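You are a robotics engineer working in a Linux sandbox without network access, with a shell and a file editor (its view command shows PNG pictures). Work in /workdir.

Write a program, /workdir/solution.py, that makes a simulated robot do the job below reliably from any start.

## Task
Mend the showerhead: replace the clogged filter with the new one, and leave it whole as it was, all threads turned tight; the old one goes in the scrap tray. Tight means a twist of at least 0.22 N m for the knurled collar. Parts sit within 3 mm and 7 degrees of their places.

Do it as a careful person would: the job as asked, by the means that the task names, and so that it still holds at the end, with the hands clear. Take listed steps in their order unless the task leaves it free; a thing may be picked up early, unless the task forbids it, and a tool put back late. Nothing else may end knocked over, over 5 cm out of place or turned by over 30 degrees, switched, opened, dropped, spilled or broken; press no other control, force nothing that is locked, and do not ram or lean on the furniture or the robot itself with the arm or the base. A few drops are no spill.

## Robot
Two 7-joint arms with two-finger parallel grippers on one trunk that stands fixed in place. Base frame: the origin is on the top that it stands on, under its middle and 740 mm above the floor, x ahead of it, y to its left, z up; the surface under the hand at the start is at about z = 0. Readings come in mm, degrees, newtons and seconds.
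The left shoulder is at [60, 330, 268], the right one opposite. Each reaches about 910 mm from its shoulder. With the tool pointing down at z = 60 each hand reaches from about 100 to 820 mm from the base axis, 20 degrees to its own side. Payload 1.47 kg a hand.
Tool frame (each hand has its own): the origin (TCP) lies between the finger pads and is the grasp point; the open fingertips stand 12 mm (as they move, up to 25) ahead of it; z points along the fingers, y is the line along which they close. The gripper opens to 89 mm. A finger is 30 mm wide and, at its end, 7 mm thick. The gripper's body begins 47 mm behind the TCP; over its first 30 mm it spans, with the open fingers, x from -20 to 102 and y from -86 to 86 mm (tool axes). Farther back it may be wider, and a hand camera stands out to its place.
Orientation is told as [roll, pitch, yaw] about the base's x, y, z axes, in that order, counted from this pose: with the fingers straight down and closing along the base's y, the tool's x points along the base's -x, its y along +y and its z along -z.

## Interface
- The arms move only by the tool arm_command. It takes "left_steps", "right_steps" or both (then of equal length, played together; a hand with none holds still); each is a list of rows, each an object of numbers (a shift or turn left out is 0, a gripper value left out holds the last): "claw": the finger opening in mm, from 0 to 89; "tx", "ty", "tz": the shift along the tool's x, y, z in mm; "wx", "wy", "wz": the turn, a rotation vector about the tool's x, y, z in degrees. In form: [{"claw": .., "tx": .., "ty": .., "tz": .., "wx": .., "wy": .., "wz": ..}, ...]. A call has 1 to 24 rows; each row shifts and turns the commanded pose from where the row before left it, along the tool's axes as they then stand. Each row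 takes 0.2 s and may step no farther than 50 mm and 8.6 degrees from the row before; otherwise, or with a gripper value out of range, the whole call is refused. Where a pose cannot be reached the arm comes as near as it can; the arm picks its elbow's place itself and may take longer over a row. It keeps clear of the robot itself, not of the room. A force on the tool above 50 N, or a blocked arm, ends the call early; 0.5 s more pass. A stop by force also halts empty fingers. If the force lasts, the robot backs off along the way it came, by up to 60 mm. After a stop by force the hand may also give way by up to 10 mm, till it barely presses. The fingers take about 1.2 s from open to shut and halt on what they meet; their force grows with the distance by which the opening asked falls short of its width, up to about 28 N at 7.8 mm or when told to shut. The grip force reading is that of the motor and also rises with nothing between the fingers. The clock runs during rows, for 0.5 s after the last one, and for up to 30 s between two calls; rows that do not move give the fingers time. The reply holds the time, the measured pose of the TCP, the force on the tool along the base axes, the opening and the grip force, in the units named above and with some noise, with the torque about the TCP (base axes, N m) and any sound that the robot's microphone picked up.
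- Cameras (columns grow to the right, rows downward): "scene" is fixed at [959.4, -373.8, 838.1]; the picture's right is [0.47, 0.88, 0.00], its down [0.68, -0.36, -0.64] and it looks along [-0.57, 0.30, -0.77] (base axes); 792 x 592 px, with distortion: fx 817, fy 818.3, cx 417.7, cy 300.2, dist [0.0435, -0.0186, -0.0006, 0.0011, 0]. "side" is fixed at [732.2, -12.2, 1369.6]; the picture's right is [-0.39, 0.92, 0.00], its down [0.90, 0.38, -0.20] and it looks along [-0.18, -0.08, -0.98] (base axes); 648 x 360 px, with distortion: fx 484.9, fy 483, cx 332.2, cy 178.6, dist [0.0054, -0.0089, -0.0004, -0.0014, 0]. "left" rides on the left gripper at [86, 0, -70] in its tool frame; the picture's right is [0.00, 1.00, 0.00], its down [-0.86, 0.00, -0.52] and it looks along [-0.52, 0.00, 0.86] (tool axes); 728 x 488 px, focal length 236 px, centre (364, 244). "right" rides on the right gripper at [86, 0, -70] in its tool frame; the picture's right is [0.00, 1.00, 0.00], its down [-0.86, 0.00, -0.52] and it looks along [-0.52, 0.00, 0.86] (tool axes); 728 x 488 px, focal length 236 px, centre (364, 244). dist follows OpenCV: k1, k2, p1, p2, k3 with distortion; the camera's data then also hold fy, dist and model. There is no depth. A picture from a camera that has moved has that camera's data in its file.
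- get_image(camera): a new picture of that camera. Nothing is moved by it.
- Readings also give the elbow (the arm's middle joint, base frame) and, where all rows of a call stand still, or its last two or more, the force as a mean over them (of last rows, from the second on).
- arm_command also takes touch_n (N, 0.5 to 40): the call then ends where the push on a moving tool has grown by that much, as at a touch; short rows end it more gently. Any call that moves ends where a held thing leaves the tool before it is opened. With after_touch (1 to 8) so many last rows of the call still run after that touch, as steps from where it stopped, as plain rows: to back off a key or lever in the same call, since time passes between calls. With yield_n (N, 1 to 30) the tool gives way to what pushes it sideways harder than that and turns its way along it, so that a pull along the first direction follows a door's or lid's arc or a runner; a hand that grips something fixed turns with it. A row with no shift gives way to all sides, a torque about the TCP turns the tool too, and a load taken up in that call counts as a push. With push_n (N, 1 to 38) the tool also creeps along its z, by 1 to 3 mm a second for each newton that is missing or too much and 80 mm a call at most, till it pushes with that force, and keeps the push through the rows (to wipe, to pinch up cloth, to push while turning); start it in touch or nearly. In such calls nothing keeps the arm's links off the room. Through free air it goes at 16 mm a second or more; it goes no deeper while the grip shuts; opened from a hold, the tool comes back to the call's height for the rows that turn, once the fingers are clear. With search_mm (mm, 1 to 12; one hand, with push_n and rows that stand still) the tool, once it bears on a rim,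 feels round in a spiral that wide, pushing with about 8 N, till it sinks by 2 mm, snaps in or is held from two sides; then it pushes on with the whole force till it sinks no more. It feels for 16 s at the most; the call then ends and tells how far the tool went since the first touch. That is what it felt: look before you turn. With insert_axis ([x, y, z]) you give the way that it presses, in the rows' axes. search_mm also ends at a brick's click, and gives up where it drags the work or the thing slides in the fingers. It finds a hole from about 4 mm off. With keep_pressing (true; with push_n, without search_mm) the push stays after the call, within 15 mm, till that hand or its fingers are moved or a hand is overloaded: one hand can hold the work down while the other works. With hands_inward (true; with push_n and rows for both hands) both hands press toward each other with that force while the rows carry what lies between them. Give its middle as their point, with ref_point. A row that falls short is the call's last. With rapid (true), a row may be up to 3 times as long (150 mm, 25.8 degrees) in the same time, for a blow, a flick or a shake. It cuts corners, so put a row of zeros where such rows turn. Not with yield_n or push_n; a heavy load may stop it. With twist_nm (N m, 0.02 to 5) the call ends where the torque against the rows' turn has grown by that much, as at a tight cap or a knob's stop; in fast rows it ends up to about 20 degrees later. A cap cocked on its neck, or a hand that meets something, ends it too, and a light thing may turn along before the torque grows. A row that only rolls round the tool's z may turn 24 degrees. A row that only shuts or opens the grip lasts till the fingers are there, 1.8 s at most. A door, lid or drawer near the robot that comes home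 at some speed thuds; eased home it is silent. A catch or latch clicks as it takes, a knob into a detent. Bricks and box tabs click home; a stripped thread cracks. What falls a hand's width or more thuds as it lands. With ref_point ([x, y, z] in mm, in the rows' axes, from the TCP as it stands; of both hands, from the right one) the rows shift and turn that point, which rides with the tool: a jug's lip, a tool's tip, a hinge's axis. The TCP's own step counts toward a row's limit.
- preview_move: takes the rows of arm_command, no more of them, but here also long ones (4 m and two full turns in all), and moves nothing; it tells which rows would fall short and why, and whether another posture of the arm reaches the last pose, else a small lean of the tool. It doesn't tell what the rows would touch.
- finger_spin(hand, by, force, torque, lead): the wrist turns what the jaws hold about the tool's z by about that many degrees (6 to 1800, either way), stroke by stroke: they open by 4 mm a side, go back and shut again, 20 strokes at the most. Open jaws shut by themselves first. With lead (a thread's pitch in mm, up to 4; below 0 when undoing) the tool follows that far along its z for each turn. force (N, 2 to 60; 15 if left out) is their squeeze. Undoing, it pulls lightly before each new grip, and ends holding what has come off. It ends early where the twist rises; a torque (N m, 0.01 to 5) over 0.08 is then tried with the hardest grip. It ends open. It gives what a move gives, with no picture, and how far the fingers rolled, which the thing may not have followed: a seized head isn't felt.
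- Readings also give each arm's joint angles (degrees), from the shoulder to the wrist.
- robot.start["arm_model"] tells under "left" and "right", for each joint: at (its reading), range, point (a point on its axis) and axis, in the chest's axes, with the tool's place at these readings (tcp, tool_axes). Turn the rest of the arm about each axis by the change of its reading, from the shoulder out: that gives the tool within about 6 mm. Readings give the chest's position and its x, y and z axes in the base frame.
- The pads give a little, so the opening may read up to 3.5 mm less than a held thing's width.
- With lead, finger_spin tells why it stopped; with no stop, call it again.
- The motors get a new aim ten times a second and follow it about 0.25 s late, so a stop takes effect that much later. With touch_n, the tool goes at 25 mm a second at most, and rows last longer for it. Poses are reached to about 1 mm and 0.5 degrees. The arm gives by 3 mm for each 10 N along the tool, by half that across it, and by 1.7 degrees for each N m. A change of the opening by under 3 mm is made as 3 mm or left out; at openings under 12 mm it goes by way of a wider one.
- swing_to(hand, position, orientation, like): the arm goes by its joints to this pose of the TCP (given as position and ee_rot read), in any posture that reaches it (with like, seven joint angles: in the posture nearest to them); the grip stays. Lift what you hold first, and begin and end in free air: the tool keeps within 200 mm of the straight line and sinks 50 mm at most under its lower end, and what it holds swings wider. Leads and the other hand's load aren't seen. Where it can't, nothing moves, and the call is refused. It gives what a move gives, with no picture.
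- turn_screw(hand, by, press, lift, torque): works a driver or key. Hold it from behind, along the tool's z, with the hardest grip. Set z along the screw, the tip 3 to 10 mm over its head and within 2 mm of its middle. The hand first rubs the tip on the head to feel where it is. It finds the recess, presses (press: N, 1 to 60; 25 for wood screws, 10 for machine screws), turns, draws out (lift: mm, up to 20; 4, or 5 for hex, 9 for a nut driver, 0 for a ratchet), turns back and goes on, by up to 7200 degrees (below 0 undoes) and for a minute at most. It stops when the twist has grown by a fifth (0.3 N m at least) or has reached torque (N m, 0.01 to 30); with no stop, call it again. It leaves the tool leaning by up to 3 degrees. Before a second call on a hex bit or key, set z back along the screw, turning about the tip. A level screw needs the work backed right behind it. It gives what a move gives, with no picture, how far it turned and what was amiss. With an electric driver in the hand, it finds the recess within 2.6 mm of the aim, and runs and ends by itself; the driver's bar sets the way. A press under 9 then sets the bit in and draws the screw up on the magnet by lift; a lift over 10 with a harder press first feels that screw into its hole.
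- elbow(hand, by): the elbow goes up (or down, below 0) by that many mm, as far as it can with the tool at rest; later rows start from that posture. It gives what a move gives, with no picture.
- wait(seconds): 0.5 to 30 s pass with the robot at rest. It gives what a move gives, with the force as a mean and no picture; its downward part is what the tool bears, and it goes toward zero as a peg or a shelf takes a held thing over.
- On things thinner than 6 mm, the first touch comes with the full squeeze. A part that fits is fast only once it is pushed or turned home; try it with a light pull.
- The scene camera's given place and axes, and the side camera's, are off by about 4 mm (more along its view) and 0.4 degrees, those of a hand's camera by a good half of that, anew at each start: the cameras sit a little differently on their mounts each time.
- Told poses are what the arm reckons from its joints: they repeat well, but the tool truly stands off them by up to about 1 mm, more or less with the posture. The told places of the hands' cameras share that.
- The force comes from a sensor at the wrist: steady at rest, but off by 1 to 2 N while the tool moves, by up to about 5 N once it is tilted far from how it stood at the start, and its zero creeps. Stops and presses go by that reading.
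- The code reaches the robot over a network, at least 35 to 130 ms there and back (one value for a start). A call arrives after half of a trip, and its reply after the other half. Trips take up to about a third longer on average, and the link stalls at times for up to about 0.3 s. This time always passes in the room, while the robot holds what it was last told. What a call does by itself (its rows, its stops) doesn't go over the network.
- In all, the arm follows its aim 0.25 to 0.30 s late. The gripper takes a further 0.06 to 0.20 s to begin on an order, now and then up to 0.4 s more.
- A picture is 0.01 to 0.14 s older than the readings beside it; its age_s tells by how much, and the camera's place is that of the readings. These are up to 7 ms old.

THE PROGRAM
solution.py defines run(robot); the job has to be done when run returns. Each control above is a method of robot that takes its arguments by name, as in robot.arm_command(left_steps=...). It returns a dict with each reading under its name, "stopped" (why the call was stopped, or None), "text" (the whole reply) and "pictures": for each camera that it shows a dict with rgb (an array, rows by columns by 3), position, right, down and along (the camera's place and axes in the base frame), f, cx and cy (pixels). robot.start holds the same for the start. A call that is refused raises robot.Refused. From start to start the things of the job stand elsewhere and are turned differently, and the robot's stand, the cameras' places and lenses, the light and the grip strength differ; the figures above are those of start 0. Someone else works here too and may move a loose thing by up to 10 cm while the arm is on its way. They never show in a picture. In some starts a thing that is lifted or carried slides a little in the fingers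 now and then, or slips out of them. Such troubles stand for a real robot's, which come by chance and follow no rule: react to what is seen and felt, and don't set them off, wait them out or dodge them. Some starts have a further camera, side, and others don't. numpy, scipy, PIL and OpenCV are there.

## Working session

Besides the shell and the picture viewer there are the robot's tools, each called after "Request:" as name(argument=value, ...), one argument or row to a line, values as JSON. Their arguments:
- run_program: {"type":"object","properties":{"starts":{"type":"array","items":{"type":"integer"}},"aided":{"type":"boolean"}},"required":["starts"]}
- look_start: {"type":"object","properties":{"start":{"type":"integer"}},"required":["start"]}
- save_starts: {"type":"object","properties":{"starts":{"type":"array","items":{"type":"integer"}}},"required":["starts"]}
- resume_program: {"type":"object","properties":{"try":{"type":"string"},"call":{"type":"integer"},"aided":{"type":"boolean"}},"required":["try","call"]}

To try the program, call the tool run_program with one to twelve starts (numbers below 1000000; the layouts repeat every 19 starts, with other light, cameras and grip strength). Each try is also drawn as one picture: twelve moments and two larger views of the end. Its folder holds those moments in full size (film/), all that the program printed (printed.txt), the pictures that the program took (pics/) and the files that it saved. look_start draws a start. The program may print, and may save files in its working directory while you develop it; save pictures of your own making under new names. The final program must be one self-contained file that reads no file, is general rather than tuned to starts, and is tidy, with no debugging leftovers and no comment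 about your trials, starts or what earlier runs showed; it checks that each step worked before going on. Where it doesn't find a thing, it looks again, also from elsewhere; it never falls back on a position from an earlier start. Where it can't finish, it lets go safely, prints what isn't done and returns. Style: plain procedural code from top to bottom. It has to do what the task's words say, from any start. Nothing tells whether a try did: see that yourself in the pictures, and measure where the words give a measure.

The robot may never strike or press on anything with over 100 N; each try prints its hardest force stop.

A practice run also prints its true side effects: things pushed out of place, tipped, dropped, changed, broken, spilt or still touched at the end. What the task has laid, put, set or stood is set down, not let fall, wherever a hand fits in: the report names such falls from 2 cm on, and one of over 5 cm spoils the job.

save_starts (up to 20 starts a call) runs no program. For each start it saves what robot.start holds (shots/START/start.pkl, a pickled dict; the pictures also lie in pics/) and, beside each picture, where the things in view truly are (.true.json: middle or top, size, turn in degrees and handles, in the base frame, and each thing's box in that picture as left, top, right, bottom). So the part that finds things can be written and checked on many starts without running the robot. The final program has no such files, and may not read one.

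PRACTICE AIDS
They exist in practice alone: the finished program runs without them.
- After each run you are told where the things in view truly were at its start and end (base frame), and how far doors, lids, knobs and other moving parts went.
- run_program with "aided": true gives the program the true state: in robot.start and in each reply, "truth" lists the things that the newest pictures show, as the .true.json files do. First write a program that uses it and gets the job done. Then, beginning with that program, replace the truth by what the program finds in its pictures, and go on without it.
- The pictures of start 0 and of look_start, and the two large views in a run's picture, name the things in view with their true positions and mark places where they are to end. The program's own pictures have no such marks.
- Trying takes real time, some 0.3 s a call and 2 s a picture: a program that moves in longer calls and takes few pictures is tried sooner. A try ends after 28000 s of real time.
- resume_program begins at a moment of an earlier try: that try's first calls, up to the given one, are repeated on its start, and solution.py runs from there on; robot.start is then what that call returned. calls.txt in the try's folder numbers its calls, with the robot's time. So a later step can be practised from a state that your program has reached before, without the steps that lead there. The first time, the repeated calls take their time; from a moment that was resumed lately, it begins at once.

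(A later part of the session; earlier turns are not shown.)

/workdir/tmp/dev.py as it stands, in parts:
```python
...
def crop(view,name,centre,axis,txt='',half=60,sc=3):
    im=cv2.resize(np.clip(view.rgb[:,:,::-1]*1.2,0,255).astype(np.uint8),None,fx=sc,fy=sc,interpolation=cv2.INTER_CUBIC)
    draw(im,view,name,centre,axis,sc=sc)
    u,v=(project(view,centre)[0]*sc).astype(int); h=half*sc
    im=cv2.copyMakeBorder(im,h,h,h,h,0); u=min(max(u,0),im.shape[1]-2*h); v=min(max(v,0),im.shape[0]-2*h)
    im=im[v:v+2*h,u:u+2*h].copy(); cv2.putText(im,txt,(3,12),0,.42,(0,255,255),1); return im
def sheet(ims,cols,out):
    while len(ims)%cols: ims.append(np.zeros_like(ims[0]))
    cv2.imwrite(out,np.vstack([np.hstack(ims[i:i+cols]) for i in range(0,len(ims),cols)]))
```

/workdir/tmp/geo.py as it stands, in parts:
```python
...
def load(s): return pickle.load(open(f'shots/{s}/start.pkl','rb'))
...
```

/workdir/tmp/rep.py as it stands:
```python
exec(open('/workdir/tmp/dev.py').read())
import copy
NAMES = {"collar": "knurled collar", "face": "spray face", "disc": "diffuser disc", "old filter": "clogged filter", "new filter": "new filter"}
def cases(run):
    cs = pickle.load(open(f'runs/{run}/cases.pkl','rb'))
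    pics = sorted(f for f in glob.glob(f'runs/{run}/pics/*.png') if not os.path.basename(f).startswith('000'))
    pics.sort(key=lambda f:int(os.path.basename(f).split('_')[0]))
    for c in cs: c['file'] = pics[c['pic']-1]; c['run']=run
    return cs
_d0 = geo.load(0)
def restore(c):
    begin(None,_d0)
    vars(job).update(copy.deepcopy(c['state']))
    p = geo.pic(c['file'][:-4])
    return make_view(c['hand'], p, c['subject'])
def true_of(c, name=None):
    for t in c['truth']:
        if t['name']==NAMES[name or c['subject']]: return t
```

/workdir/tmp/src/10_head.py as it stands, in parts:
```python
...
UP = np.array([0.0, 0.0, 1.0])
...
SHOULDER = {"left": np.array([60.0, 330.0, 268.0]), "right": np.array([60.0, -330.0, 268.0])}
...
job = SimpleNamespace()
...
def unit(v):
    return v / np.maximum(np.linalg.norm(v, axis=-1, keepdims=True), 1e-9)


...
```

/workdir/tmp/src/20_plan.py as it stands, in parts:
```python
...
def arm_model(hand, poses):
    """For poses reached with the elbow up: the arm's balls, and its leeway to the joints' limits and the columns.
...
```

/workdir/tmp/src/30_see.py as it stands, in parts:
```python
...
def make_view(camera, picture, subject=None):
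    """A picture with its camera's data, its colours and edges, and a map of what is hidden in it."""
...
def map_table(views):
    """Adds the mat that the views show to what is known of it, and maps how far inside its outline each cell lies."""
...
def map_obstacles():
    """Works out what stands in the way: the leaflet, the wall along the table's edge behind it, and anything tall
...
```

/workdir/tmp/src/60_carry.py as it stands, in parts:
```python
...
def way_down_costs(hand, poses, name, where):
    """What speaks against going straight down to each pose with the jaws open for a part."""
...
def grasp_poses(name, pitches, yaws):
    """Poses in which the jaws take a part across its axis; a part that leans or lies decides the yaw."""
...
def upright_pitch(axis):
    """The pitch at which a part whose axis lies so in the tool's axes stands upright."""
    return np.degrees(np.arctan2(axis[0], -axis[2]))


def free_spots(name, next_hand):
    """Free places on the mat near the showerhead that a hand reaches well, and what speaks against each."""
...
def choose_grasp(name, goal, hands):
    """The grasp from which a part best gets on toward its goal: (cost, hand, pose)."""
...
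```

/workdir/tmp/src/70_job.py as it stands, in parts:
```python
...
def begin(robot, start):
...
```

```bash
cd /workdir; for s in 14; do echo "######## $s"; sed -n '/put_together/,$p' runs/026_start$s/printed.txt | grep -v "^      move\|preview\|make_way" | cut -c1-200 | sed 's/ off \[.*\] j / j /; s/ goal .* w / w /' | sed -n '28,175p'; done
```

```text
######## 14
   sight [c254 p41 t424] disc right [0.91] head [175.2, 50.5, 101.5] [-0.0, 0.0, 1.0] TRUE [175.0, 51.0, 102.0] tilt 0 yaw -50.0
   travel [c259 p41 t434] right [135.0, 60.0, 168.0, 0.0, -28.0, -195.0] j [46.0, -6.0, 19.0, 136.0, 35.0, 60.0, 60.0] elb 10
   grip  [c261 p42 t435] face [0.76, 0.69] in hand [10.1, -0.2, 18.5] -21.0 change [0.3, 0.0, -0.6] -> [134.8, 61.1, 146.6] TRUE [132.0, 62.0, 144.0] tilt 3 yaw -129.0
   sight [c263 p43 t438] disc right [0.92] head [174.4, 50.8, 101.5] [0.0, 0.0, 1.0] TRUE [174.0, 51.0, 102.0] tilt 0 yaw -47.0
   travel [c268 p43 t446] right [135.0, 60.0, 167.0, 0.0, -28.0, -195.0] j [45.0, -6.0, 20.0, 136.0, 35.0, 60.0, 59.0] elb 11
   grip  [c270 p44 t447] face [0.57, 0.64] in hand [10.3, 0.1, 18.2] -25.6 change [0.1, 0.2, -0.4] -> [136.0, 60.0, 146.3] TRUE [133.0, 61.0, 143.0] tilt 2 yaw -129.0
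   sight [c272 p45 t450] disc right [0.92] head [175.9, 50.5, 101.5] [0.0, 0.0, 1.0] TRUE [175.0, 51.0, 102.0] tilt 0 yaw -44.0
   travel [c277 p45 t461] right [222.0, 170.0, 111.0, 0.0, -26.0, -195.0] j [46.0, 24.0, 19.0, 109.0, 22.0, 55.0, 65.0] elb 31
   grip  [c279 p46 t462] face [0.65, 0.6] in hand [9.9, -0.1, 19.4] -25.6 change [-0.4, -0.1, 1.3] -> [222.5, 170.3, 89.7] TRUE [220.0, 171.0, 88.0] tilt 3 yaw -129.0
   sight [c284 p47 t470] face right [0.48, 0.48] table [221.6, 170.8, 15.1] [0.0, 0.0, 1.0] TRUE [220.0, 171.0, 15.0] tilt 0 yaw -128.0
Trouble: the face did not go in.
   travel [c288 p47 t480] right [222.0, 171.0, 95.0, 0.0, 0.0, -135.0] j [52.0, 22.0, 21.0, 114.0, -10.0, 46.0, 34.0] elb 34
   sight [c290 p48 t482] face right [0.73] table [221.5, 170.8, 15.3] [-0.0, -0.0, 1.0] TRUE [220.0, 171.0, 15.0] tilt 0 yaw -128.0
   sight [c294 p49 t488] face right [0.68] table [221.4, 170.8, 15.2] [-0.0, -0.0, 1.0] TRUE [220.0, 171.0, 15.0] tilt 0 yaw -128.0
   travel [c298 p49 t497] right [144.0, 18.0, 163.0, 0.0, -0.0, -135.0] j [51.0, -18.0, 24.0, 145.0, 9.0, 52.0, 24.0] elb 40
   grip  [c300 p50 t498] face [0.79, 0.79] in hand [-0.2, -0.1, 20.2] -0.0 change [0.1, -0.1, -0.1] -> [144.2, 17.6, 143.5] TRUE [144.0, 18.0, 144.0] tilt 0 yaw -128.0
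   sight [c302 p51 t500] disc right [0.92] head [175.6, 50.7, 101.5] [-0.0, -0.0, 1.0] TRUE [175.0, 51.0, 102.0] tilt 0 yaw -43.0
   sight [c307 p52 t509] face right [0.9] head [175.7, 50.0, 96.3] [-0.0, 0.0, 1.0] TRUE [175.0, 51.0, 96.0] tilt 0 yaw -128.0
   travel [c311 p52 t517] right [297.0, -24.0, 97.0, 0.0, -28.0, -235.0] j [31.0, -2.0, 10.0, 146.0, 44.0, 43.0, 61.0] elb 2
   sight [c313 p53 t518] collar right [0.71] table [296.4, -22.9, 10.3] [0.01, -0.0, 1.0] TRUE [296.0, -22.0, 10.0] tilt 0 yaw 6.0
   sight [c317 p54 t525] collar right [0.71] table [296.6, -22.9, 10.1] [0.0, 0.0, 1.0] TRUE [296.0, -22.0, 10.0] tilt 0 yaw 6.0
   travel [c321 p54 t534] right [297.0, 20.0, 105.0, 0.0, 66.0, -275.0] j [55.0, 56.0, 20.0, 70.0, -28.0, 123.0, 171.0] elb 42
Trouble: TEST DROP of collar.
   spot [c329 p58 t540] collar 0.48 ([310.0, 38.0, 10.2], [0.0, 0.0, 1.0])
   travel [c332 p58 t554] right [310.0, 38.0, 92.0, 0.0, 0.0, -190.0] j [20.0, 9.0, 36.0, 133.0, -8.0, 40.0, 72.0] elb 26
   sight [c334 p59 t554] collar right [0.71] table [307.2, 41.0, 10.3] [-0.0, -0.0, -1.0] TRUE [306.0, 42.0, 10.0] tilt 180 yaw -2.0
Trouble: the collar lies otherwise than was thought.
   travel [c337 p59 t563] right [306.0, 50.0, 97.0, 0.0, 55.0, -265.0] j [53.0, 50.0, 24.0, 77.0, -34.0, 112.0, 167.0] elb 51
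   sight [c339 p60 t564] collar right [0.75] table [307.1, 41.4, 10.3] [-0.0, -0.01, -1.0] TRUE [306.0, 42.0, 10.0] tilt 180 yaw -2.0
   sight [c343 p61 t571] collar right [0.77] table [307.2, 41.5, 10.9] [-0.0, -0.02, -1.0] TRUE [306.0, 42.0, 10.0] tilt 180 yaw -2.0
   travel [c347 p61 t581] right [279.0, -37.0, 113.0, 0.0, -36.0, -245.0] j [5.0, -12.0, 32.0, 153.0, 62.0, 48.0, 54.0] elb 33
   grip  [c349 p62 t582] collar [0.77, 0.76] in hand [-7.7, -0.1, 17.0] -126.3 change [0.3, -0.1, -0.2] -> [272.1, -22.2, 104.1] TRUE [271.0, -21.0, 104.0] tilt 89 yaw 25.0
   sight [c354 p63 t590] collar right [0.8] table [274.9, -21.7, 28.5] [-0.42, 0.91, 0.0] TRUE [274.0, -21.0, 28.0] tilt 90 yaw 25.0
   travel [c358 p63 t600] right [275.0, -22.0, 92.0, 0.0, 0.0, -245.0] j [-5.0, -9.0, 61.0, 147.0, 12.0, 38.0, 111.0] elb 39
   sight [c360 p64 t601] collar right [0.63, 0.63] table [274.7, -21.7, 28.8] [-0.41, 0.91, -0.0] TRUE [274.0, -21.0, 28.0] tilt 90 yaw 25.0
   sight [c364 p65 t609] collar right [0.69] table [275.0, -22.0, 28.5] [-0.42, 0.91, 0.01] TRUE [274.0, -21.0, 28.0] tilt 90 yaw 25.0
   travel [c368 p65 t616] right [271.0, -22.0, 117.0, 0.0, 0.0, -226.0] j [-0.0, -14.0, 56.0, 145.0, 17.0, 44.0, 88.0] elb 61
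   grip  [c370 p66 t617] collar [0.69, 0.68] in hand [0.3, -0.0, 12.8] -89.7 change [-0.0, -0.0, -0.2] -> [272.0, -22.2, 104.5] TRUE [271.0, -21.0, 103.0] tilt 91 yaw 44.0
   sight [c375 p67 t625] collar right [0.65, 0.65] table [271.2, -22.7, 28.6] [-0.7, 0.72, 0.0] TRUE [270.0, -22.0, 28.0] tilt 90 yaw 45.0
   travel [c379 p67 t635] right [271.0, -23.0, 92.0, 0.0, 0.0, -226.0] j [-4.0, -9.0, 60.0, 147.0, 13.0, 38.0, 92.0] elb 42
   sight [c381 p68 t636] collar right [0.59, 0.58] table [270.7, -22.5, 28.9] [-0.7, 0.71, -0.01] TRUE [270.0, -22.0, 28.0] tilt 90 yaw 45.0
   sight [c385 p69 t643] collar right [0.65] table [271.2, -22.9, 28.6] [-0.7, 0.72, 0.0] TRUE [270.0, -22.0, 28.0] tilt 90 yaw 45.0
   travel [c390 p69 t651] right [271.0, -22.0, 116.0, 0.0, 0.0, -226.0] j [8.0, -12.0, 48.0, 146.0, 13.0, 43.0, 92.0] elb 45
   grip  [c392 p70 t652] collar [0.68, 0.67] in hand [0.3, -0.0, 12.2] -89.8 change [-0.2, -0.0, 0.3] -> [271.7, -22.2, 104.0] TRUE [271.0, -21.0, 103.0] tilt 90 yaw 44.0
   sight [c397 p71 t660] collar right [0.64, 0.64] table [270.8, -22.0, 28.8] [-0.69, 0.72, 0.0] TRUE [270.0, -21.0, 28.0] tilt 90 yaw 44.0
   travel [c401 p71 t669] right [271.0, -22.0, 92.0, 0.0, 0.0, -226.0] j [6.0, -7.0, 50.0, 147.0, 9.0, 38.0, 95.0] elb 28
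   sight [c403 p72 t670] collar right [0.56, 0.56] table [270.4, -22.0, 28.9] [-0.69, 0.72, -0.01] TRUE [270.0, -21.0, 28.0] tilt 90 yaw 44.0
   sight [c407 p73 t678] collar right [0.66] table [270.6, -22.0, 28.7] [-0.7, 0.72, 0.0] TRUE [270.0, -21.0, 28.0] tilt 90 yaw 44.0
   travel [c411 p73 t685] right [271.0, -22.0, 116.0, 0.0, 0.0, -226.0] j [8.0, -12.0, 48.0, 146.0, 13.0, 43.0, 92.0] elb 47
   grip  [c413 p74 t686] collar [0.68, 0.67] in hand [0.5, -0.0, 12.2] -89.7 change [0.1, -0.0, -0.2] -> [271.6, -22.6, 104.5] TRUE [271.0, -21.0, 103.0] tilt 90 yaw 44.0
   sight [c418 p75 t694] collar right [0.66, 0.65] table [271.2, -22.7, 28.7] [-0.69, 0.72, 0.01] TRUE [270.0, -22.0, 28.0] tilt 90 yaw 44.0
   travel [c422 p75 t704] right [271.0, -23.0, 92.0, 0.0, 0.0, -226.0] j [6.0, -7.0, 50.0, 148.0, 9.0, 38.0, 95.0] elb 30
   sight [c424 p76 t705] collar right [0.56, 0.56] table [271.1, -22.7, 28.8] [-0.69, 0.72, -0.01] TRUE [270.0, -22.0, 28.0] tilt 90 yaw 44.0
   sight [c428 p77 t713] collar right [0.66] table [271.4, -22.7, 28.6] [-0.69, 0.72, 0.0] TRUE [270.0, -22.0, 28.0] tilt 90 yaw 44.0
   travel [c432 p77 t720] right [271.0, -22.0, 116.0, 0.0, 0.0, -226.0] j [7.0, -12.0, 49.0, 146.0, 14.0, 43.0, 91.0] elb 48
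   grip  [c434 p78 t721] collar [0.68, 0.67] in hand [0.5, -0.1, 12.3] -89.7 change [0.1, -0.1, -0.0] -> [271.1, -22.8, 103.9] TRUE [270.0, -22.0, 103.0] tilt 90 yaw 44.0
   sight [c439 p79 t729] collar right [0.66, 0.65] table [271.7, -22.7, 28.8] [-0.69, 0.73, 0.0] TRUE [271.0, -22.0, 28.0] tilt 90 yaw 44.0
Trouble: the collar does not get to the head.
   travel [c443 p79 t739] right [272.0, -23.0, 92.0, 0.0, 0.0, -227.0] j [5.0, -7.0, 51.0, 147.0, 9.0, 38.0, 95.0] elb 29
   sight [c445 p80 t740] collar right [0.57, 0.56] table [271.5, -22.6, 28.8] [-0.69, 0.73, -0.01] TRUE [271.0, -22.0, 28.0] tilt 90 yaw 44.0
   sight [c449 p81 t748] collar right [0.66] table [271.6, -22.8, 28.7] [-0.69, 0.73, 0.0] TRUE [271.0, -22.0, 28.0] tilt 90 yaw 44.0
   travel [c453 p81 t754] right [271.0, -22.0, 116.0, 0.0, 0.0, -227.0] j [6.0, -12.0, 50.0, 146.0, 13.0, 43.0, 92.0] elb 48
   grip  [c455 p82 t755] collar [0.66, 0.66] in hand [0.8, -0.0, 12.1] -89.8 change [0.1, -0.0, 0.1] -> [272.0, -22.3, 103.7] TRUE [271.0, -21.0, 103.0] tilt 90 yaw 44.0
   sight [c460 p83 t763] collar right [0.65, 0.65] table [272.1, -22.5, 28.7] [-0.69, 0.73, 0.0] TRUE [271.0, -22.0, 28.0] tilt 90 yaw 44.0
   travel [c464 p83 t773] right [272.0, -23.0, 92.0, 0.0, 0.0, -227.0] j [4.0, -7.0, 52.0, 147.0, 9.0, 38.0, 95.0] elb 31
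   sight [c466 p84 t774] collar right [0.57, 0.57] table [271.6, -22.5, 28.9] [-0.69, 0.72, -0.01] TRUE [271.0, -22.0, 28.0] tilt 90 yaw 44.0
   sight [c470 p85 t782] collar right [0.65] table [272.0, -22.6, 28.6] [-0.69, 0.72, 0.0] TRUE [271.0, -22.0, 28.0] tilt 90 yaw 44.0
   travel [c474 p85 t788] right [271.0, -22.0, 116.0, 0.0, 0.0, -226.0] j [6.0, -12.0, 51.0, 146.0, 13.0, 43.0, 92.0] elb 50
   grip  [c476 p86 t790] collar [0.67, 0.66] in hand [0.8, -0.1, 12.2] -89.6 change [0.3, -0.1, -0.2] -> [271.5, -21.9, 103.9] TRUE [271.0, -21.0, 103.0] tilt 90 yaw 44.0
   sight [c481 p87 t798] collar right [0.66, 0.66] table [271.8, -23.0, 28.6] [-0.69, 0.73, 0.01] TRUE [271.0, -22.0, 28.0] tilt 90 yaw 44.0
   travel [c485 p87 t808] right [272.0, -23.0, 92.0, 0.0, 0.0, -227.0] j [3.0, -8.0, 53.0, 148.0, 10.0, 38.0, 94.0] elb 32
   sight [c487 p88 t809] collar right [0.59, 0.59] table [271.6, -22.8, 28.8] [-0.69, 0.73, -0.0] TRUE [271.0, -22.0, 28.0] tilt 90 yaw 44.0
   sight [c491 p89 t817] collar right [0.64] table [271.8, -22.9, 28.6] [-0.69, 0.72, 0.0] TRUE [271.0, -22.0, 28.0] tilt 90 yaw 44.0
   travel [c495 p89 t823] right [271.0, -22.0, 117.0, 0.0, 0.0, -227.0] j [5.0, -13.0, 51.0, 146.0, 15.0, 43.0, 91.0] elb 52
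   grip  [c497 p90 t824] collar [0.67, 0.67] in hand [0.3, -0.0, 12.8] -89.9 change [-0.0, -0.0, 0.1] -> [270.9, -22.3, 103.7] TRUE [270.0, -21.0, 103.0] tilt 90 yaw 44.0
   sight [c502 p91 t833] collar right [0.66, 0.66] table [272.0, -22.5, 28.7] [-0.68, 0.73, 0.0] TRUE [271.0, -21.0, 28.0] tilt 90 yaw 43.0
   travel [c506 p91 t843] right [272.0, -22.0, 92.0, 0.0, 0.0, -227.0] j [2.0, -8.0, 54.0, 147.0, 10.0, 38.0, 95.0] elb 32
   sight [c508 p92 t844] collar right [0.57, 0.57] table [271.6, -22.5, 28.9] [-0.68, 0.73, -0.01] TRUE [271.0, -21.0, 28.0] tilt 90 yaw 43.0
   sight [c512 p93 t852] collar right [0.65] table [272.0, -22.4, 28.6] [-0.68, 0.73, 0.0] TRUE [271.0, -21.0, 28.0] tilt 90 yaw 43.0
   travel [c516 p93 t858] right [271.0, -22.0, 116.0, 0.0, 0.0, -227.0] j [4.0, -13.0, 52.0, 146.0, 15.0, 43.0, 91.0] elb 53
   grip  [c518 p94 t859] collar [0.66, 0.65] in hand [0.3, -0.1, 12.6] -89.8 change [0.0, -0.1, -0.0] -> [272.1, -22.2, 104.0] TRUE [271.0, -21.0, 103.0] tilt 90 yaw 43.0
   sight [c523 p95 t867] collar right [0.66, 0.65] table [271.3, -22.7, 28.7] [-0.68, 0.73, 0.0] TRUE [270.0, -22.0, 28.0] tilt 90 yaw 43.0
   travel [c527 p95 t877] right [271.0, -23.0, 92.0, 0.0, 0.0, -227.0] j [1.0, -8.0, 55.0, 147.0, 11.0, 38.0, 94.0] elb 35
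   sight [c529 p96 t878] collar right [0.58, 0.57] table [270.8, -22.6, 28.8] [-0.68, 0.73, -0.01] TRUE [270.0, -22.0, 28.0] tilt 90 yaw 43.0
   sight [c533 p97 t886] collar right [0.66] table [271.3, -22.9, 28.6] [-0.68, 0.73, 0.0] TRUE [270.0, -22.0, 28.0] tilt 90 yaw 43.0
   travel [c537 p97 t892] right [271.0, -22.0, 116.0, 0.0, 0.0, -227.0] j [3.0, -13.0, 53.0, 146.0, 16.0, 44.0, 91.0] elb 55
   grip  [c539 p98 t893] collar [0.67, 0.66] in hand [0.6, -0.1, 12.3] -89.8 change [0.1, -0.1, -0.1] -> [271.2, -22.7, 104.3] TRUE [270.0, -22.0, 103.0] tilt 90 yaw 43.0
   sight [c544 p99 t901] collar right [0.66, 0.66] table [272.1, -22.6, 28.7] [-0.68, 0.73, 0.0] TRUE [271.0, -21.0, 28.0] tilt 90 yaw 43.0
Trouble: the collar does not get to the head.
   travel [c548 p99 t912] right [274.0, -25.0, 95.0, 0.0, -15.0, -227.0] j [3.0, -8.0, 46.0, 148.0, 32.0, 40.0, 71.0] elb 28
   sight [c550 p100 t913] collar right [0.63, 0.63] table [271.6, -22.6, 28.9] [-0.68, 0.73, 0.0] TRUE [271.0, -21.0, 28.0] tilt 90 yaw 43.0
   sight [c554 p101 t921] collar right [0.7] table [271.9, -22.5, 28.6] [-0.69, 0.73, -0.01] TRUE [271.0, -21.0, 28.0] tilt 90 yaw 43.0
   travel [c558 p101 t928] right [274.0, -24.0, 116.0, 0.0, -15.0, -207.0] j [4.0, -7.0, 44.0, 142.0, 26.0, 50.0, 57.0] elb 24
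   grip  [c560 p102 t929] collar [0.71, 0.72] in hand [-0.7, -0.0, 13.1] -105.3 change [-1.3, -0.0, 1.0] -> [269.9, -21.6, 103.0] TRUE [269.0, -21.0, 103.0] tilt 90 yaw 63.0
   sight [c565 p103 t936] collar right [0.72] table [269.9, -21.6, 28.7] [-0.89, 0.45, -0.01] TRUE [268.0, -21.0, 28.0] tilt 90 yaw 63.0
   travel [c569 p103 t944] right [273.0, -23.0, 95.0, 0.0, -15.0, -207.0] j [5.0, -3.0, 44.0, 144.0, 24.0, 45.0, 57.0] elb 12
   sight [c571 p104 t946] collar right [0.63, 0.63] table [269.8, -21.9, 28.8] [-0.89, 0.45, 0.0] TRUE [268.0, -21.0, 28.0] tilt 90 yaw 63.0
   sight [c575 p105 t954] collar right [0.71] table [269.7, -21.7, 28.7] [-0.89, 0.45, -0.01] TRUE [268.0, -21.0, 28.0] tilt 90 yaw 63.0
   travel [c579 p105 t960] right [274.0, -24.0, 116.0, 0.0, -15.0, -207.0] j [5.0, -6.0, 43.0, 142.0, 26.0, 50.0, 56.0] elb 23
   grip  [c581 p106 t961] collar [0.73, 0.75] in hand [-0.1, -0.1, 13.2] -105.5 change [-0.5, -0.1, 0.7] -> [271.1, -21.8, 103.3] TRUE [271.0, -21.0, 103.0] tilt 89 yaw 63.0
   sight [c586 p107 t969] collar right [0.7] table [271.1, -22.4, 28.7] [-0.89, 0.45, -0.01] TRUE [270.0, -21.0, 28.0] tilt 90 yaw 63.0
   travel [c590 p107 t976] right [274.0, -24.0, 95.0, 0.0, -15.0, -207.0] j [6.0, -3.0, 43.0, 144.0, 24.0, 45.0, 58.0] elb 11
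   sight [c592 p108 t978] collar right [0.6, 0.61] table [271.1, -22.2, 28.8] [-0.89, 0.45, -0.0] TRUE [270.0, -21.0, 28.0] tilt 90 yaw 63.0
   sight [c596 p109 t986] collar right [0.71] table [271.1, -22.3, 28.7] [-0.89, 0.45, -0.01] TRUE [270.0, -21.0, 28.0] tilt 90 yaw 63.0
   travel [c600 p109 t992] right [275.0, -24.0, 116.0, 0.0, -15.0, -207.0] j [6.0, -6.0, 42.0, 142.0, 25.0, 50.0, 56.0] elb 22
   grip  [c602 p110 t993] collar [0.72, 0.74] in hand [-0.4, -0.1, 13.3] -105.4 change [-0.4, -0.1, 0.7] -> [270.5, -22.0, 103.0] TRUE [270.0, -22.0, 103.0] tilt 89 yaw 63.0
   sight [c607 p111 t1001] collar right [0.71] table [271.3, -22.2, 28.8] [-0.89, 0.45, -0.01] TRUE [270.0, -21.0, 28.0] tilt 90 yaw 63.0
   travel [c611 p111 t1009] right [274.0, -24.0, 95.0, 0.0, -15.0, -207.0] j [6.0, -3.0, 42.0, 143.0, 23.0, 45.0, 58.0] elb 10
   sight [c613 p112 t1010] collar right [0.63, 0.63] table [271.3, -21.8, 28.8] [-0.89, 0.45, 0.0] TRUE [270.0, -21.0, 28.0] tilt 90 yaw 63.0
   sight [c617 p113 t1018] collar right [0.71] table [271.1, -21.9, 28.8] [-0.89, 0.45, -0.01] TRUE [270.0, -21.0, 28.0] tilt 90 yaw 63.0
   travel [c621 p113 t1025] right [274.0, -24.0, 116.0, 0.0, -15.0, -207.0] j [7.0, -6.0, 41.0, 142.0, 25.0, 50.0, 56.0] elb 22
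   grip  [c623 p114 t1026] collar [0.72, 0.73] in hand [-0.4, -0.1, 13.1] -105.3 change [-0.4, -0.1, 0.6] -> [270.9, -22.4, 103.3] TRUE [271.0, -22.0, 103.0] tilt 89 yaw 64.0
   sight [c628 p115 t1034] collar right [0.7] table [270.7, -21.9, 29.1] [-0.89, 0.45, -0.0] TRUE [270.0, -21.0, 29.0] tilt 90 yaw 63.0
   travel [c632 p115 t1042] right [274.0, -23.0, 95.0, 0.0, -15.0, -207.0] j [7.0, -3.0, 41.0, 144.0, 24.0, 45.0, 57.0] elb 10
   sight [c634 p116 t1043] collar right [0.61, 0.57] table [270.6, -22.1, 29.0] [-0.89, 0.45, -0.0] TRUE [270.0, -21.0, 29.0] tilt 90 yaw 63.0
   sight [c638 p117 t1051] collar right [0.7] table [270.8, -21.8, 29.3] [-0.9, 0.45, -0.01] TRUE [270.0, -21.0, 29.0] tilt 90 yaw 63.0
   travel [c642 p117 t1057] right [274.0, -24.0, 116.0, 0.0, -15.0, -207.0] j [8.0, -7.0, 40.0, 142.0, 25.0, 49.0, 56.0] elb 21
   grip  [c644 p118 t1058] collar [0.71, 0.72] in hand [0.4, -0.0, 12.8] -105.4 change [0.2, -0.0, 0.4] -> [271.6, -21.6, 103.1] TRUE [271.0, -21.0, 103.0] tilt 90 yaw 63.0
   sight [c649 p119 t1066] collar right [0.72] table [272.3, -23.0, 28.7] [-0.89, 0.45, -0.01] TRUE [271.0, -22.0, 28.0] tilt 90 yaw 63.0
Trouble: the collar does not get to the head.
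   travel [c653 p119 t1074] right [275.0, -24.0, 95.0, 0.0, -15.0, -207.0] j [8.0, -3.0, 40.0, 143.0, 23.0, 45.0, 58.0] elb 9
   sight [c655 p120 t1075] collar right [0.63, 0.58] table [271.9, -23.1, 28.8] [-0.89, 0.45, 0.0] TRUE [271.0, -22.0, 28.0] tilt 90 yaw 63.0
   sight [c659 p121 t1083] collar right [0.71] table [272.0, -22.8, 28.7] [-0.89, 0.45, -0.01] TRUE [271.0, -22.0, 28.0] tilt 90 yaw 63.0
   travel [c663 p121 t1090] right [273.0, -24.0, 116.0, 0.0, -15.0, -227.0] j [8.0, -11.0, 40.0, 147.0, 32.0, 45.0, 71.0] elb 38
   grip  [c665 p122 t1091] collar [0.76, 0.76] in hand [0.0, -0.1, 13.6] -105.2 change [-0.5, -0.1, 0.8] -> [271.1, -22.1, 103.4] TRUE [271.0, -22.0, 103.0] tilt 90 yaw 43.0
   sight [c670 p123 t1099] collar right [0.71] table [270.8, -21.8, 28.8] [-0.68, 0.73, -0.01] TRUE [270.0, -21.0, 28.0] tilt 90 yaw 43.0
   travel [c674 p123 t1107] right [273.0, -24.0, 95.0, 0.0, -15.0, -227.0] j [9.0, -7.0, 41.0, 148.0, 32.0, 40.0, 72.0] elb 24
   sight [c676 p124 t1108] collar right [0.62, 0.62] table [270.7, -22.0, 28.8] [-0.68, 0.74, 0.0] TRUE [270.0, -21.0, 28.0] tilt 90 yaw 43.0
   sight [c680 p125 t1116] collar right [0.71] table [270.7, -21.8, 28.7] [-0.68, 0.73, -0.01] TRUE [270.0, -21.0, 28.0] tilt 90 yaw 43.0
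   travel [c684 p125 t1122] right [273.0, -24.0, 116.0, 0.0, -15.0, -228.0] j [9.0, -11.0, 40.0, 147.0, 32.0, 45.0, 72.0] elb 37
   grip  [c686 p126 t1123] collar [0.75, 0.76] in hand [-0.1, -0.1, 13.3] -105.4 change [-0.6, -0.1, 0.8] -> [269.9, -21.5, 103.5] TRUE [269.0, -21.0, 103.0] tilt 90 yaw 43.0
   sight [c691 p127 t1131] collar right [0.71] table [272.1, -21.9, 28.8] [-0.68, 0.73, -0.01] TRUE [271.0, -21.0, 28.0] tilt 90 yaw 43.0
   travel [c695 p127 t1139] right [274.0, -24.0, 95.0, 0.0, -15.0, -227.0] j [9.0, -7.0, 40.0, 148.0, 30.0, 40.0, 72.0] elb 22
   sight [c697 p128 t1140] collar right [0.64, 0.64] table [272.0, -21.9, 28.8] [-0.68, 0.73, 0.0] TRUE [271.0, -21.0, 28.0] tilt 90 yaw 43.0
   sight [c701 p129 t1148] collar right [0.71] table [271.8, -21.8, 28.7] [-0.68, 0.73, -0.01] TRUE [271.0, -21.0, 28.0] tilt 90 yaw 43.0
   travel [c705 p129 t1155] right [274.0, -25.0, 116.0, 0.0, -16.0, -227.0] j [10.0, -11.0, 39.0, 147.0, 33.0, 45.0, 71.0] elb 35
   grip  [c707 p130 t1156] collar [0.76, 0.76] in hand [-0.1, -0.1, 13.1] -105.8 change [-0.4, -0.1, 0.8] -> [270.7, -21.7, 102.8] TRUE [270.0, -21.0, 103.0] tilt 90 yaw 43.0
   sight [c712 p131 t1164] collar right [0.71] table [271.4, -21.2, 28.7] [-0.68, 0.73, -0.01] TRUE [271.0, -20.0, 28.0] tilt 90 yaw 43.0
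   travel [c716 p131 t1172] right [274.0, -24.0, 95.0, 0.0, -15.0, -227.0] j [10.0, -7.0, 40.0, 148.0, 31.0, 40.0, 72.0] elb 22
   sight [c718 p132 t1173] collar right [0.64, 0.64] table [271.5, -21.7, 28.8] [-0.68, 0.73, 0.0] TRUE [271.0, -20.0, 28.0] tilt 90 yaw 43.0
   sight [c722 p133 t1181] collar right [0.71] table [271.8, -21.4, 28.7] [-0.68, 0.73, -0.01] TRUE [271.0, -20.0, 28.0] tilt 90 yaw 43.0
   travel [c726 p133 t1188] right [274.0, -25.0, 116.0, 0.0, -16.0, -227.0] j [10.0, -11.0, 38.0, 147.0, 32.0, 45.0, 71.0] elb 34
   grip  [c728 p134 t1189] collar [0.76, 0.76] in hand [-0.5, -0.2, 13.7] -105.8 change [-0.7, -0.2, 1.0] -> [271.4, -21.3, 103.5] TRUE [271.0, -21.0, 104.0] tilt 90 yaw 43.0
   sight [c733 p135 t1197] collar right [0.71] table [271.5, -21.7, 28.7] [-0.68, 0.73, -0.01] TRUE [270.0, -21.0, 28.0] tilt 90 yaw 43.0
   travel [c737 p135 t1205] right [274.0, -24.0, 95.0, 0.0, -15.0, -227.0] j [10.0, -7.0, 39.0, 148.0, 31.0, 40.0, 72.0] elb 23
   sight [c739 p136 t1206] collar right [0.63, 0.63] table [271.3, -21.7, 28.8] [-0.68, 0.73, 0.0] TRUE [270.0, -21.0, 28.0] tilt 90 yaw 43.0
   sight [c743 p137 t1214] collar right [0.72] table [271.1, -21.3, 28.7] [-0.68, 0.73, -0.01] TRUE [270.0, -21.0, 28.0] tilt 90 yaw 43.0
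   travel [c747 p137 t1220] right [274.0, -25.0, 116.0, 0.0, -16.0, -227.0] j [11.0, -11.0, 37.0, 147.0, 32.0, 45.0, 71.0] elb 34
```

```bash
cd /workdir; cat >> tmp/rep.py <<'E'
def restore_full(c, s):
    d=geo.load(s); begin(None,d)
    views=[make_view(k,p) for k,p in d['pictures'].items()]
    map_table(views); vars(job).update(copy.deepcopy(c['state']))
    for f in sorted(glob.glob(f"runs/{c['run']}/pics/*.png"), key=lambda f:int(os.path.basename(f).split('_')[0]))[4:12]:
        cam=f[:-4].split('_')[-1]
        p=geo.pic(f[:-4])
        if cam in SHOULDER:
            A=np.array([p['right'],p['down'],p['along']]).T@job.mount[cam][1]
            job.reading[cam+'_position']=list(np.array(p['position'])-A@job.mount[cam][0])
            map_table([make_view(cam,p)])
    vars(job).update(copy.deepcopy(c['state'])); map_obstacles()
E
cat > tmp/t_x.py <<'E'
exec(open('/workdir/tmp/rep.py').read())
c=[c for c in cases('026_start14') if c['pic']==63][0]
restore_full(c,14)
p=job.parts['collar']; p.centre=np.array([274.9,-21.7,28.5]); p.axis=unit(np.array([-.42,.91,0]))
_cs=choose_setting
def choose_setting(name, hand, centre, axis, goal, yaw):
    r=_cs(name, hand, centre, axis, goal, yaw); print(hand,'yaw',round(yaw),'upright',round(upright_pitch(axis)),'->',round(r[0],1),r[1],None if r[2] is None else r[2].round()); return r
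t0=time.time(); print(choose_grasp('collar','head',SHOULDER),time.time()-t0)
print(free_spots('collar','right'))
for hand in SHOULDER:
  for pitch in (55,45,-30,-40):
    poses=grasp_poses('collar',pitch,np.array([115.,-65])); print(hand,pitch,way_down_costs(hand,poses,'collar','table').round(1),arm_model(hand,poses)[1].round())
E
python3 tmp/t_x.py
```

```text
right yaw -245 upright -90 -> 82.6 table [ 272.  -22.   41.    0.    0. -245.]
right yaw -245 upright -105 -> 84.9 table [ 273.  -25.   41.    0.  -15. -245.]
left yaw -245 upright -105 -> 84.9 table [ 273.  -25.   41.    0.  -15. -245.]
left yaw -245 upright -105 -> 84.9 table [ 273.  -25.   41.    0.  -15. -245.]
right yaw -245 upright -120 -> 87.4 table [ 274.  -28.   40.    0.  -30. -245.]
right yaw -245 upright -120 -> 87.4 table [ 274.  -28.   40.    0.  -30. -245.]
right yaw -245 upright -75 -> 86.5 table [ 293.  -44.   41.    0.   15. -225.]
right yaw -425 upright 90 -> 82.8 table [ 296.  -22.   41.    0.    0. -425.]
left yaw -245 upright -120 -> 87.4 table [ 274.  -28.   40.    0.  -30. -245.]
left yaw -245 upright -120 -> 87.4 table [ 274.  -28.   40.    0.  -30. -245.]
right yaw -425 upright 105 -> 85.1 table [ 297.   -1.   41.    0.   15. -425.]
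right yaw -425 upright 75 -> 86.1 table [ 295.  -43.   41.    0.  -15. -445.]
right yaw -245 upright -130 -> 90.4 table [ 275.  -54.   38.    0.  -40. -245.]
right yaw -245 upright -130 -> 90.4 table [ 275.  -54.   38.    0.  -40. -245.]
left yaw -245 upright -130 -> 89.8 table [ 296.   -6.   38.    0.  -40. -265.]
left yaw -245 upright -130 -> 89.8 table [ 296.   -6.   38.    0.  -40. -265.]
right yaw -425 upright 120 -> 88.1 table [ 274.  -28.   40.    0.   30. -425.]
right yaw -425 upright 135 -> 93.0 table [ 278.  -29.   38.    0.   45. -405.]
right yaw -425 upright 145 -> 95.6 table [ 300.   16.   36.    0.   55. -425.]
(np.float64(82.82747111126332), 'right', array([ 274.9       ,  -21.7       ,   40.92713292,    0.        ,
          0.        , -245.22485943])) 2.1357531547546387
(array([[ 79.51053388, 121.6443267 ,   0.        ],
       [175.51053388, 169.6443267 ,   0.        ],
       [103.51053388, 145.6443267 ,   0.        ],
       [271.51053388, -22.3556733 ,   0.        ],
       [151.51053388, 169.6443267 ,   0.        ],
       [295.51053388,  25.6443267 ,   0.        ],
       [127.51053388, 169.6443267 ,   0.        ],
       [295.51053388,   1.6443267 ,   0.        ],
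       [ 79.51053388, 145.6443267 ,   0.        ],
       [271.51053388, -46.3556733 ,   0.        ],
       [103.51053388, 169.6443267 ,   0.        ],
       [ 55.51053388, 121.6443267 ,   0.        ],
       [295.51053388, -22.3556733 ,   0.        ],
       [175.51053388, 193.6443267 ,   0.        ],
       [151.51053388, 193.6443267 ,   0.        ],
       [127.51053388, 193.6443267 ,   0.        ],
       [ 55.51053388, 145.6443267 ,   0.        ],
       [ 79.51053388, 169.6443267 ,   0.        ],
       [295.51053388, -46.3556733 ,   0.        ],
       [103.51053388, 193.6443267 ,   0.        ],
       [ 31.51053388, 121.6443267 ,   0.        ],
       [175.51053388, 217.6443267 ,   0.        ],
       [ 55.51053388, 169.6443267 ,   0.        ],
       [151.51053388, 217.6443267 ,   0.        ],
       [199.51053388, 217.6443267 ,   0.        ],
       [295.51053388, -70.3556733 ,   0.        ],
       [ 31.51053388, 145.6443267 ,   0.        ],
       [ 31.51053388, 169.6443267 ,   0.        ],
       [ 79.51053388, 193.6443267 ,   0.        ],
       [175.51053388, 241.6443267 ,   0.        ]]), array([2.4       , 2.4       , 2.4       , 2.4       , 2.44752937,
       2.44752937, 2.58487911, 2.58487911, 2.71529004, 2.71529004,
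       2.79885691, 2.79885691, 2.79885691, 2.88      , 2.91972601,
       3.03578655, 3.07349963, 3.07349963, 3.07349963, 3.21993789,
       3.21993789, 3.36      , 3.39411255, 3.39411255, 3.39411255,
       3.39411255, 3.46132922, 3.74891984, 3.83006296, 3.84      ]))
left 55 [1009.2 1009.2] [-89.  -4.]
left 45 [1007.5 1007.5] [-54.  -4.]
left -30 [   5. 1005.] [ 33. -45.]
left -40 [   7.7 1006.7] [ 36. -38.]
right 55 [1009.2   13.5] [2. 3.]
right 45 [1007.5   11. ] [3. 6.]
right -30 [   5. 1005.] [17. 29.]
right -40 [   8.3 1006.7] [14. 31.]
```

```bash
cd /workdir; cat > tmp/t_x.py <<'E'
exec(open('/workdir/tmp/rep.py').read())
ims=[]
cs={c['pic']:c for c in cases('026_start11')}
v=restore(cs[45]); ims.append(crop(v,'face',np.array([214.1,-9.7,136.6]),unit(np.array([.01,-.04,1])),'wrong',half=90)); ims.append(crop(v,'face',np.array([224,-1,96.2]),UP,'true',half=90))
v=restore(cs[32]); ims.append(crop(v,'new filter',np.array([184.5,22.2,158.4]),UP,'filter',half=90))
cs={c['pic']:c for c in cases('026_start14')}
v=restore(cs[42]); ims.append(crop(v,'face',np.array([132,62,144.]),UP,'true',half=90))
v=restore(cs[152]); ims.append(crop(v,'collar',np.array([248.9,20.3,10.2]),-UP,'152',half=90))
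v=restore(cs[153]); ims.append(crop(v,'collar',np.array([248.9,20.3,10.2]),-UP,'153',half=90))
sheet(ims,3,'tmp/a.png')
E
python3 tmp/t_x.py
```

```text
(no output)
```

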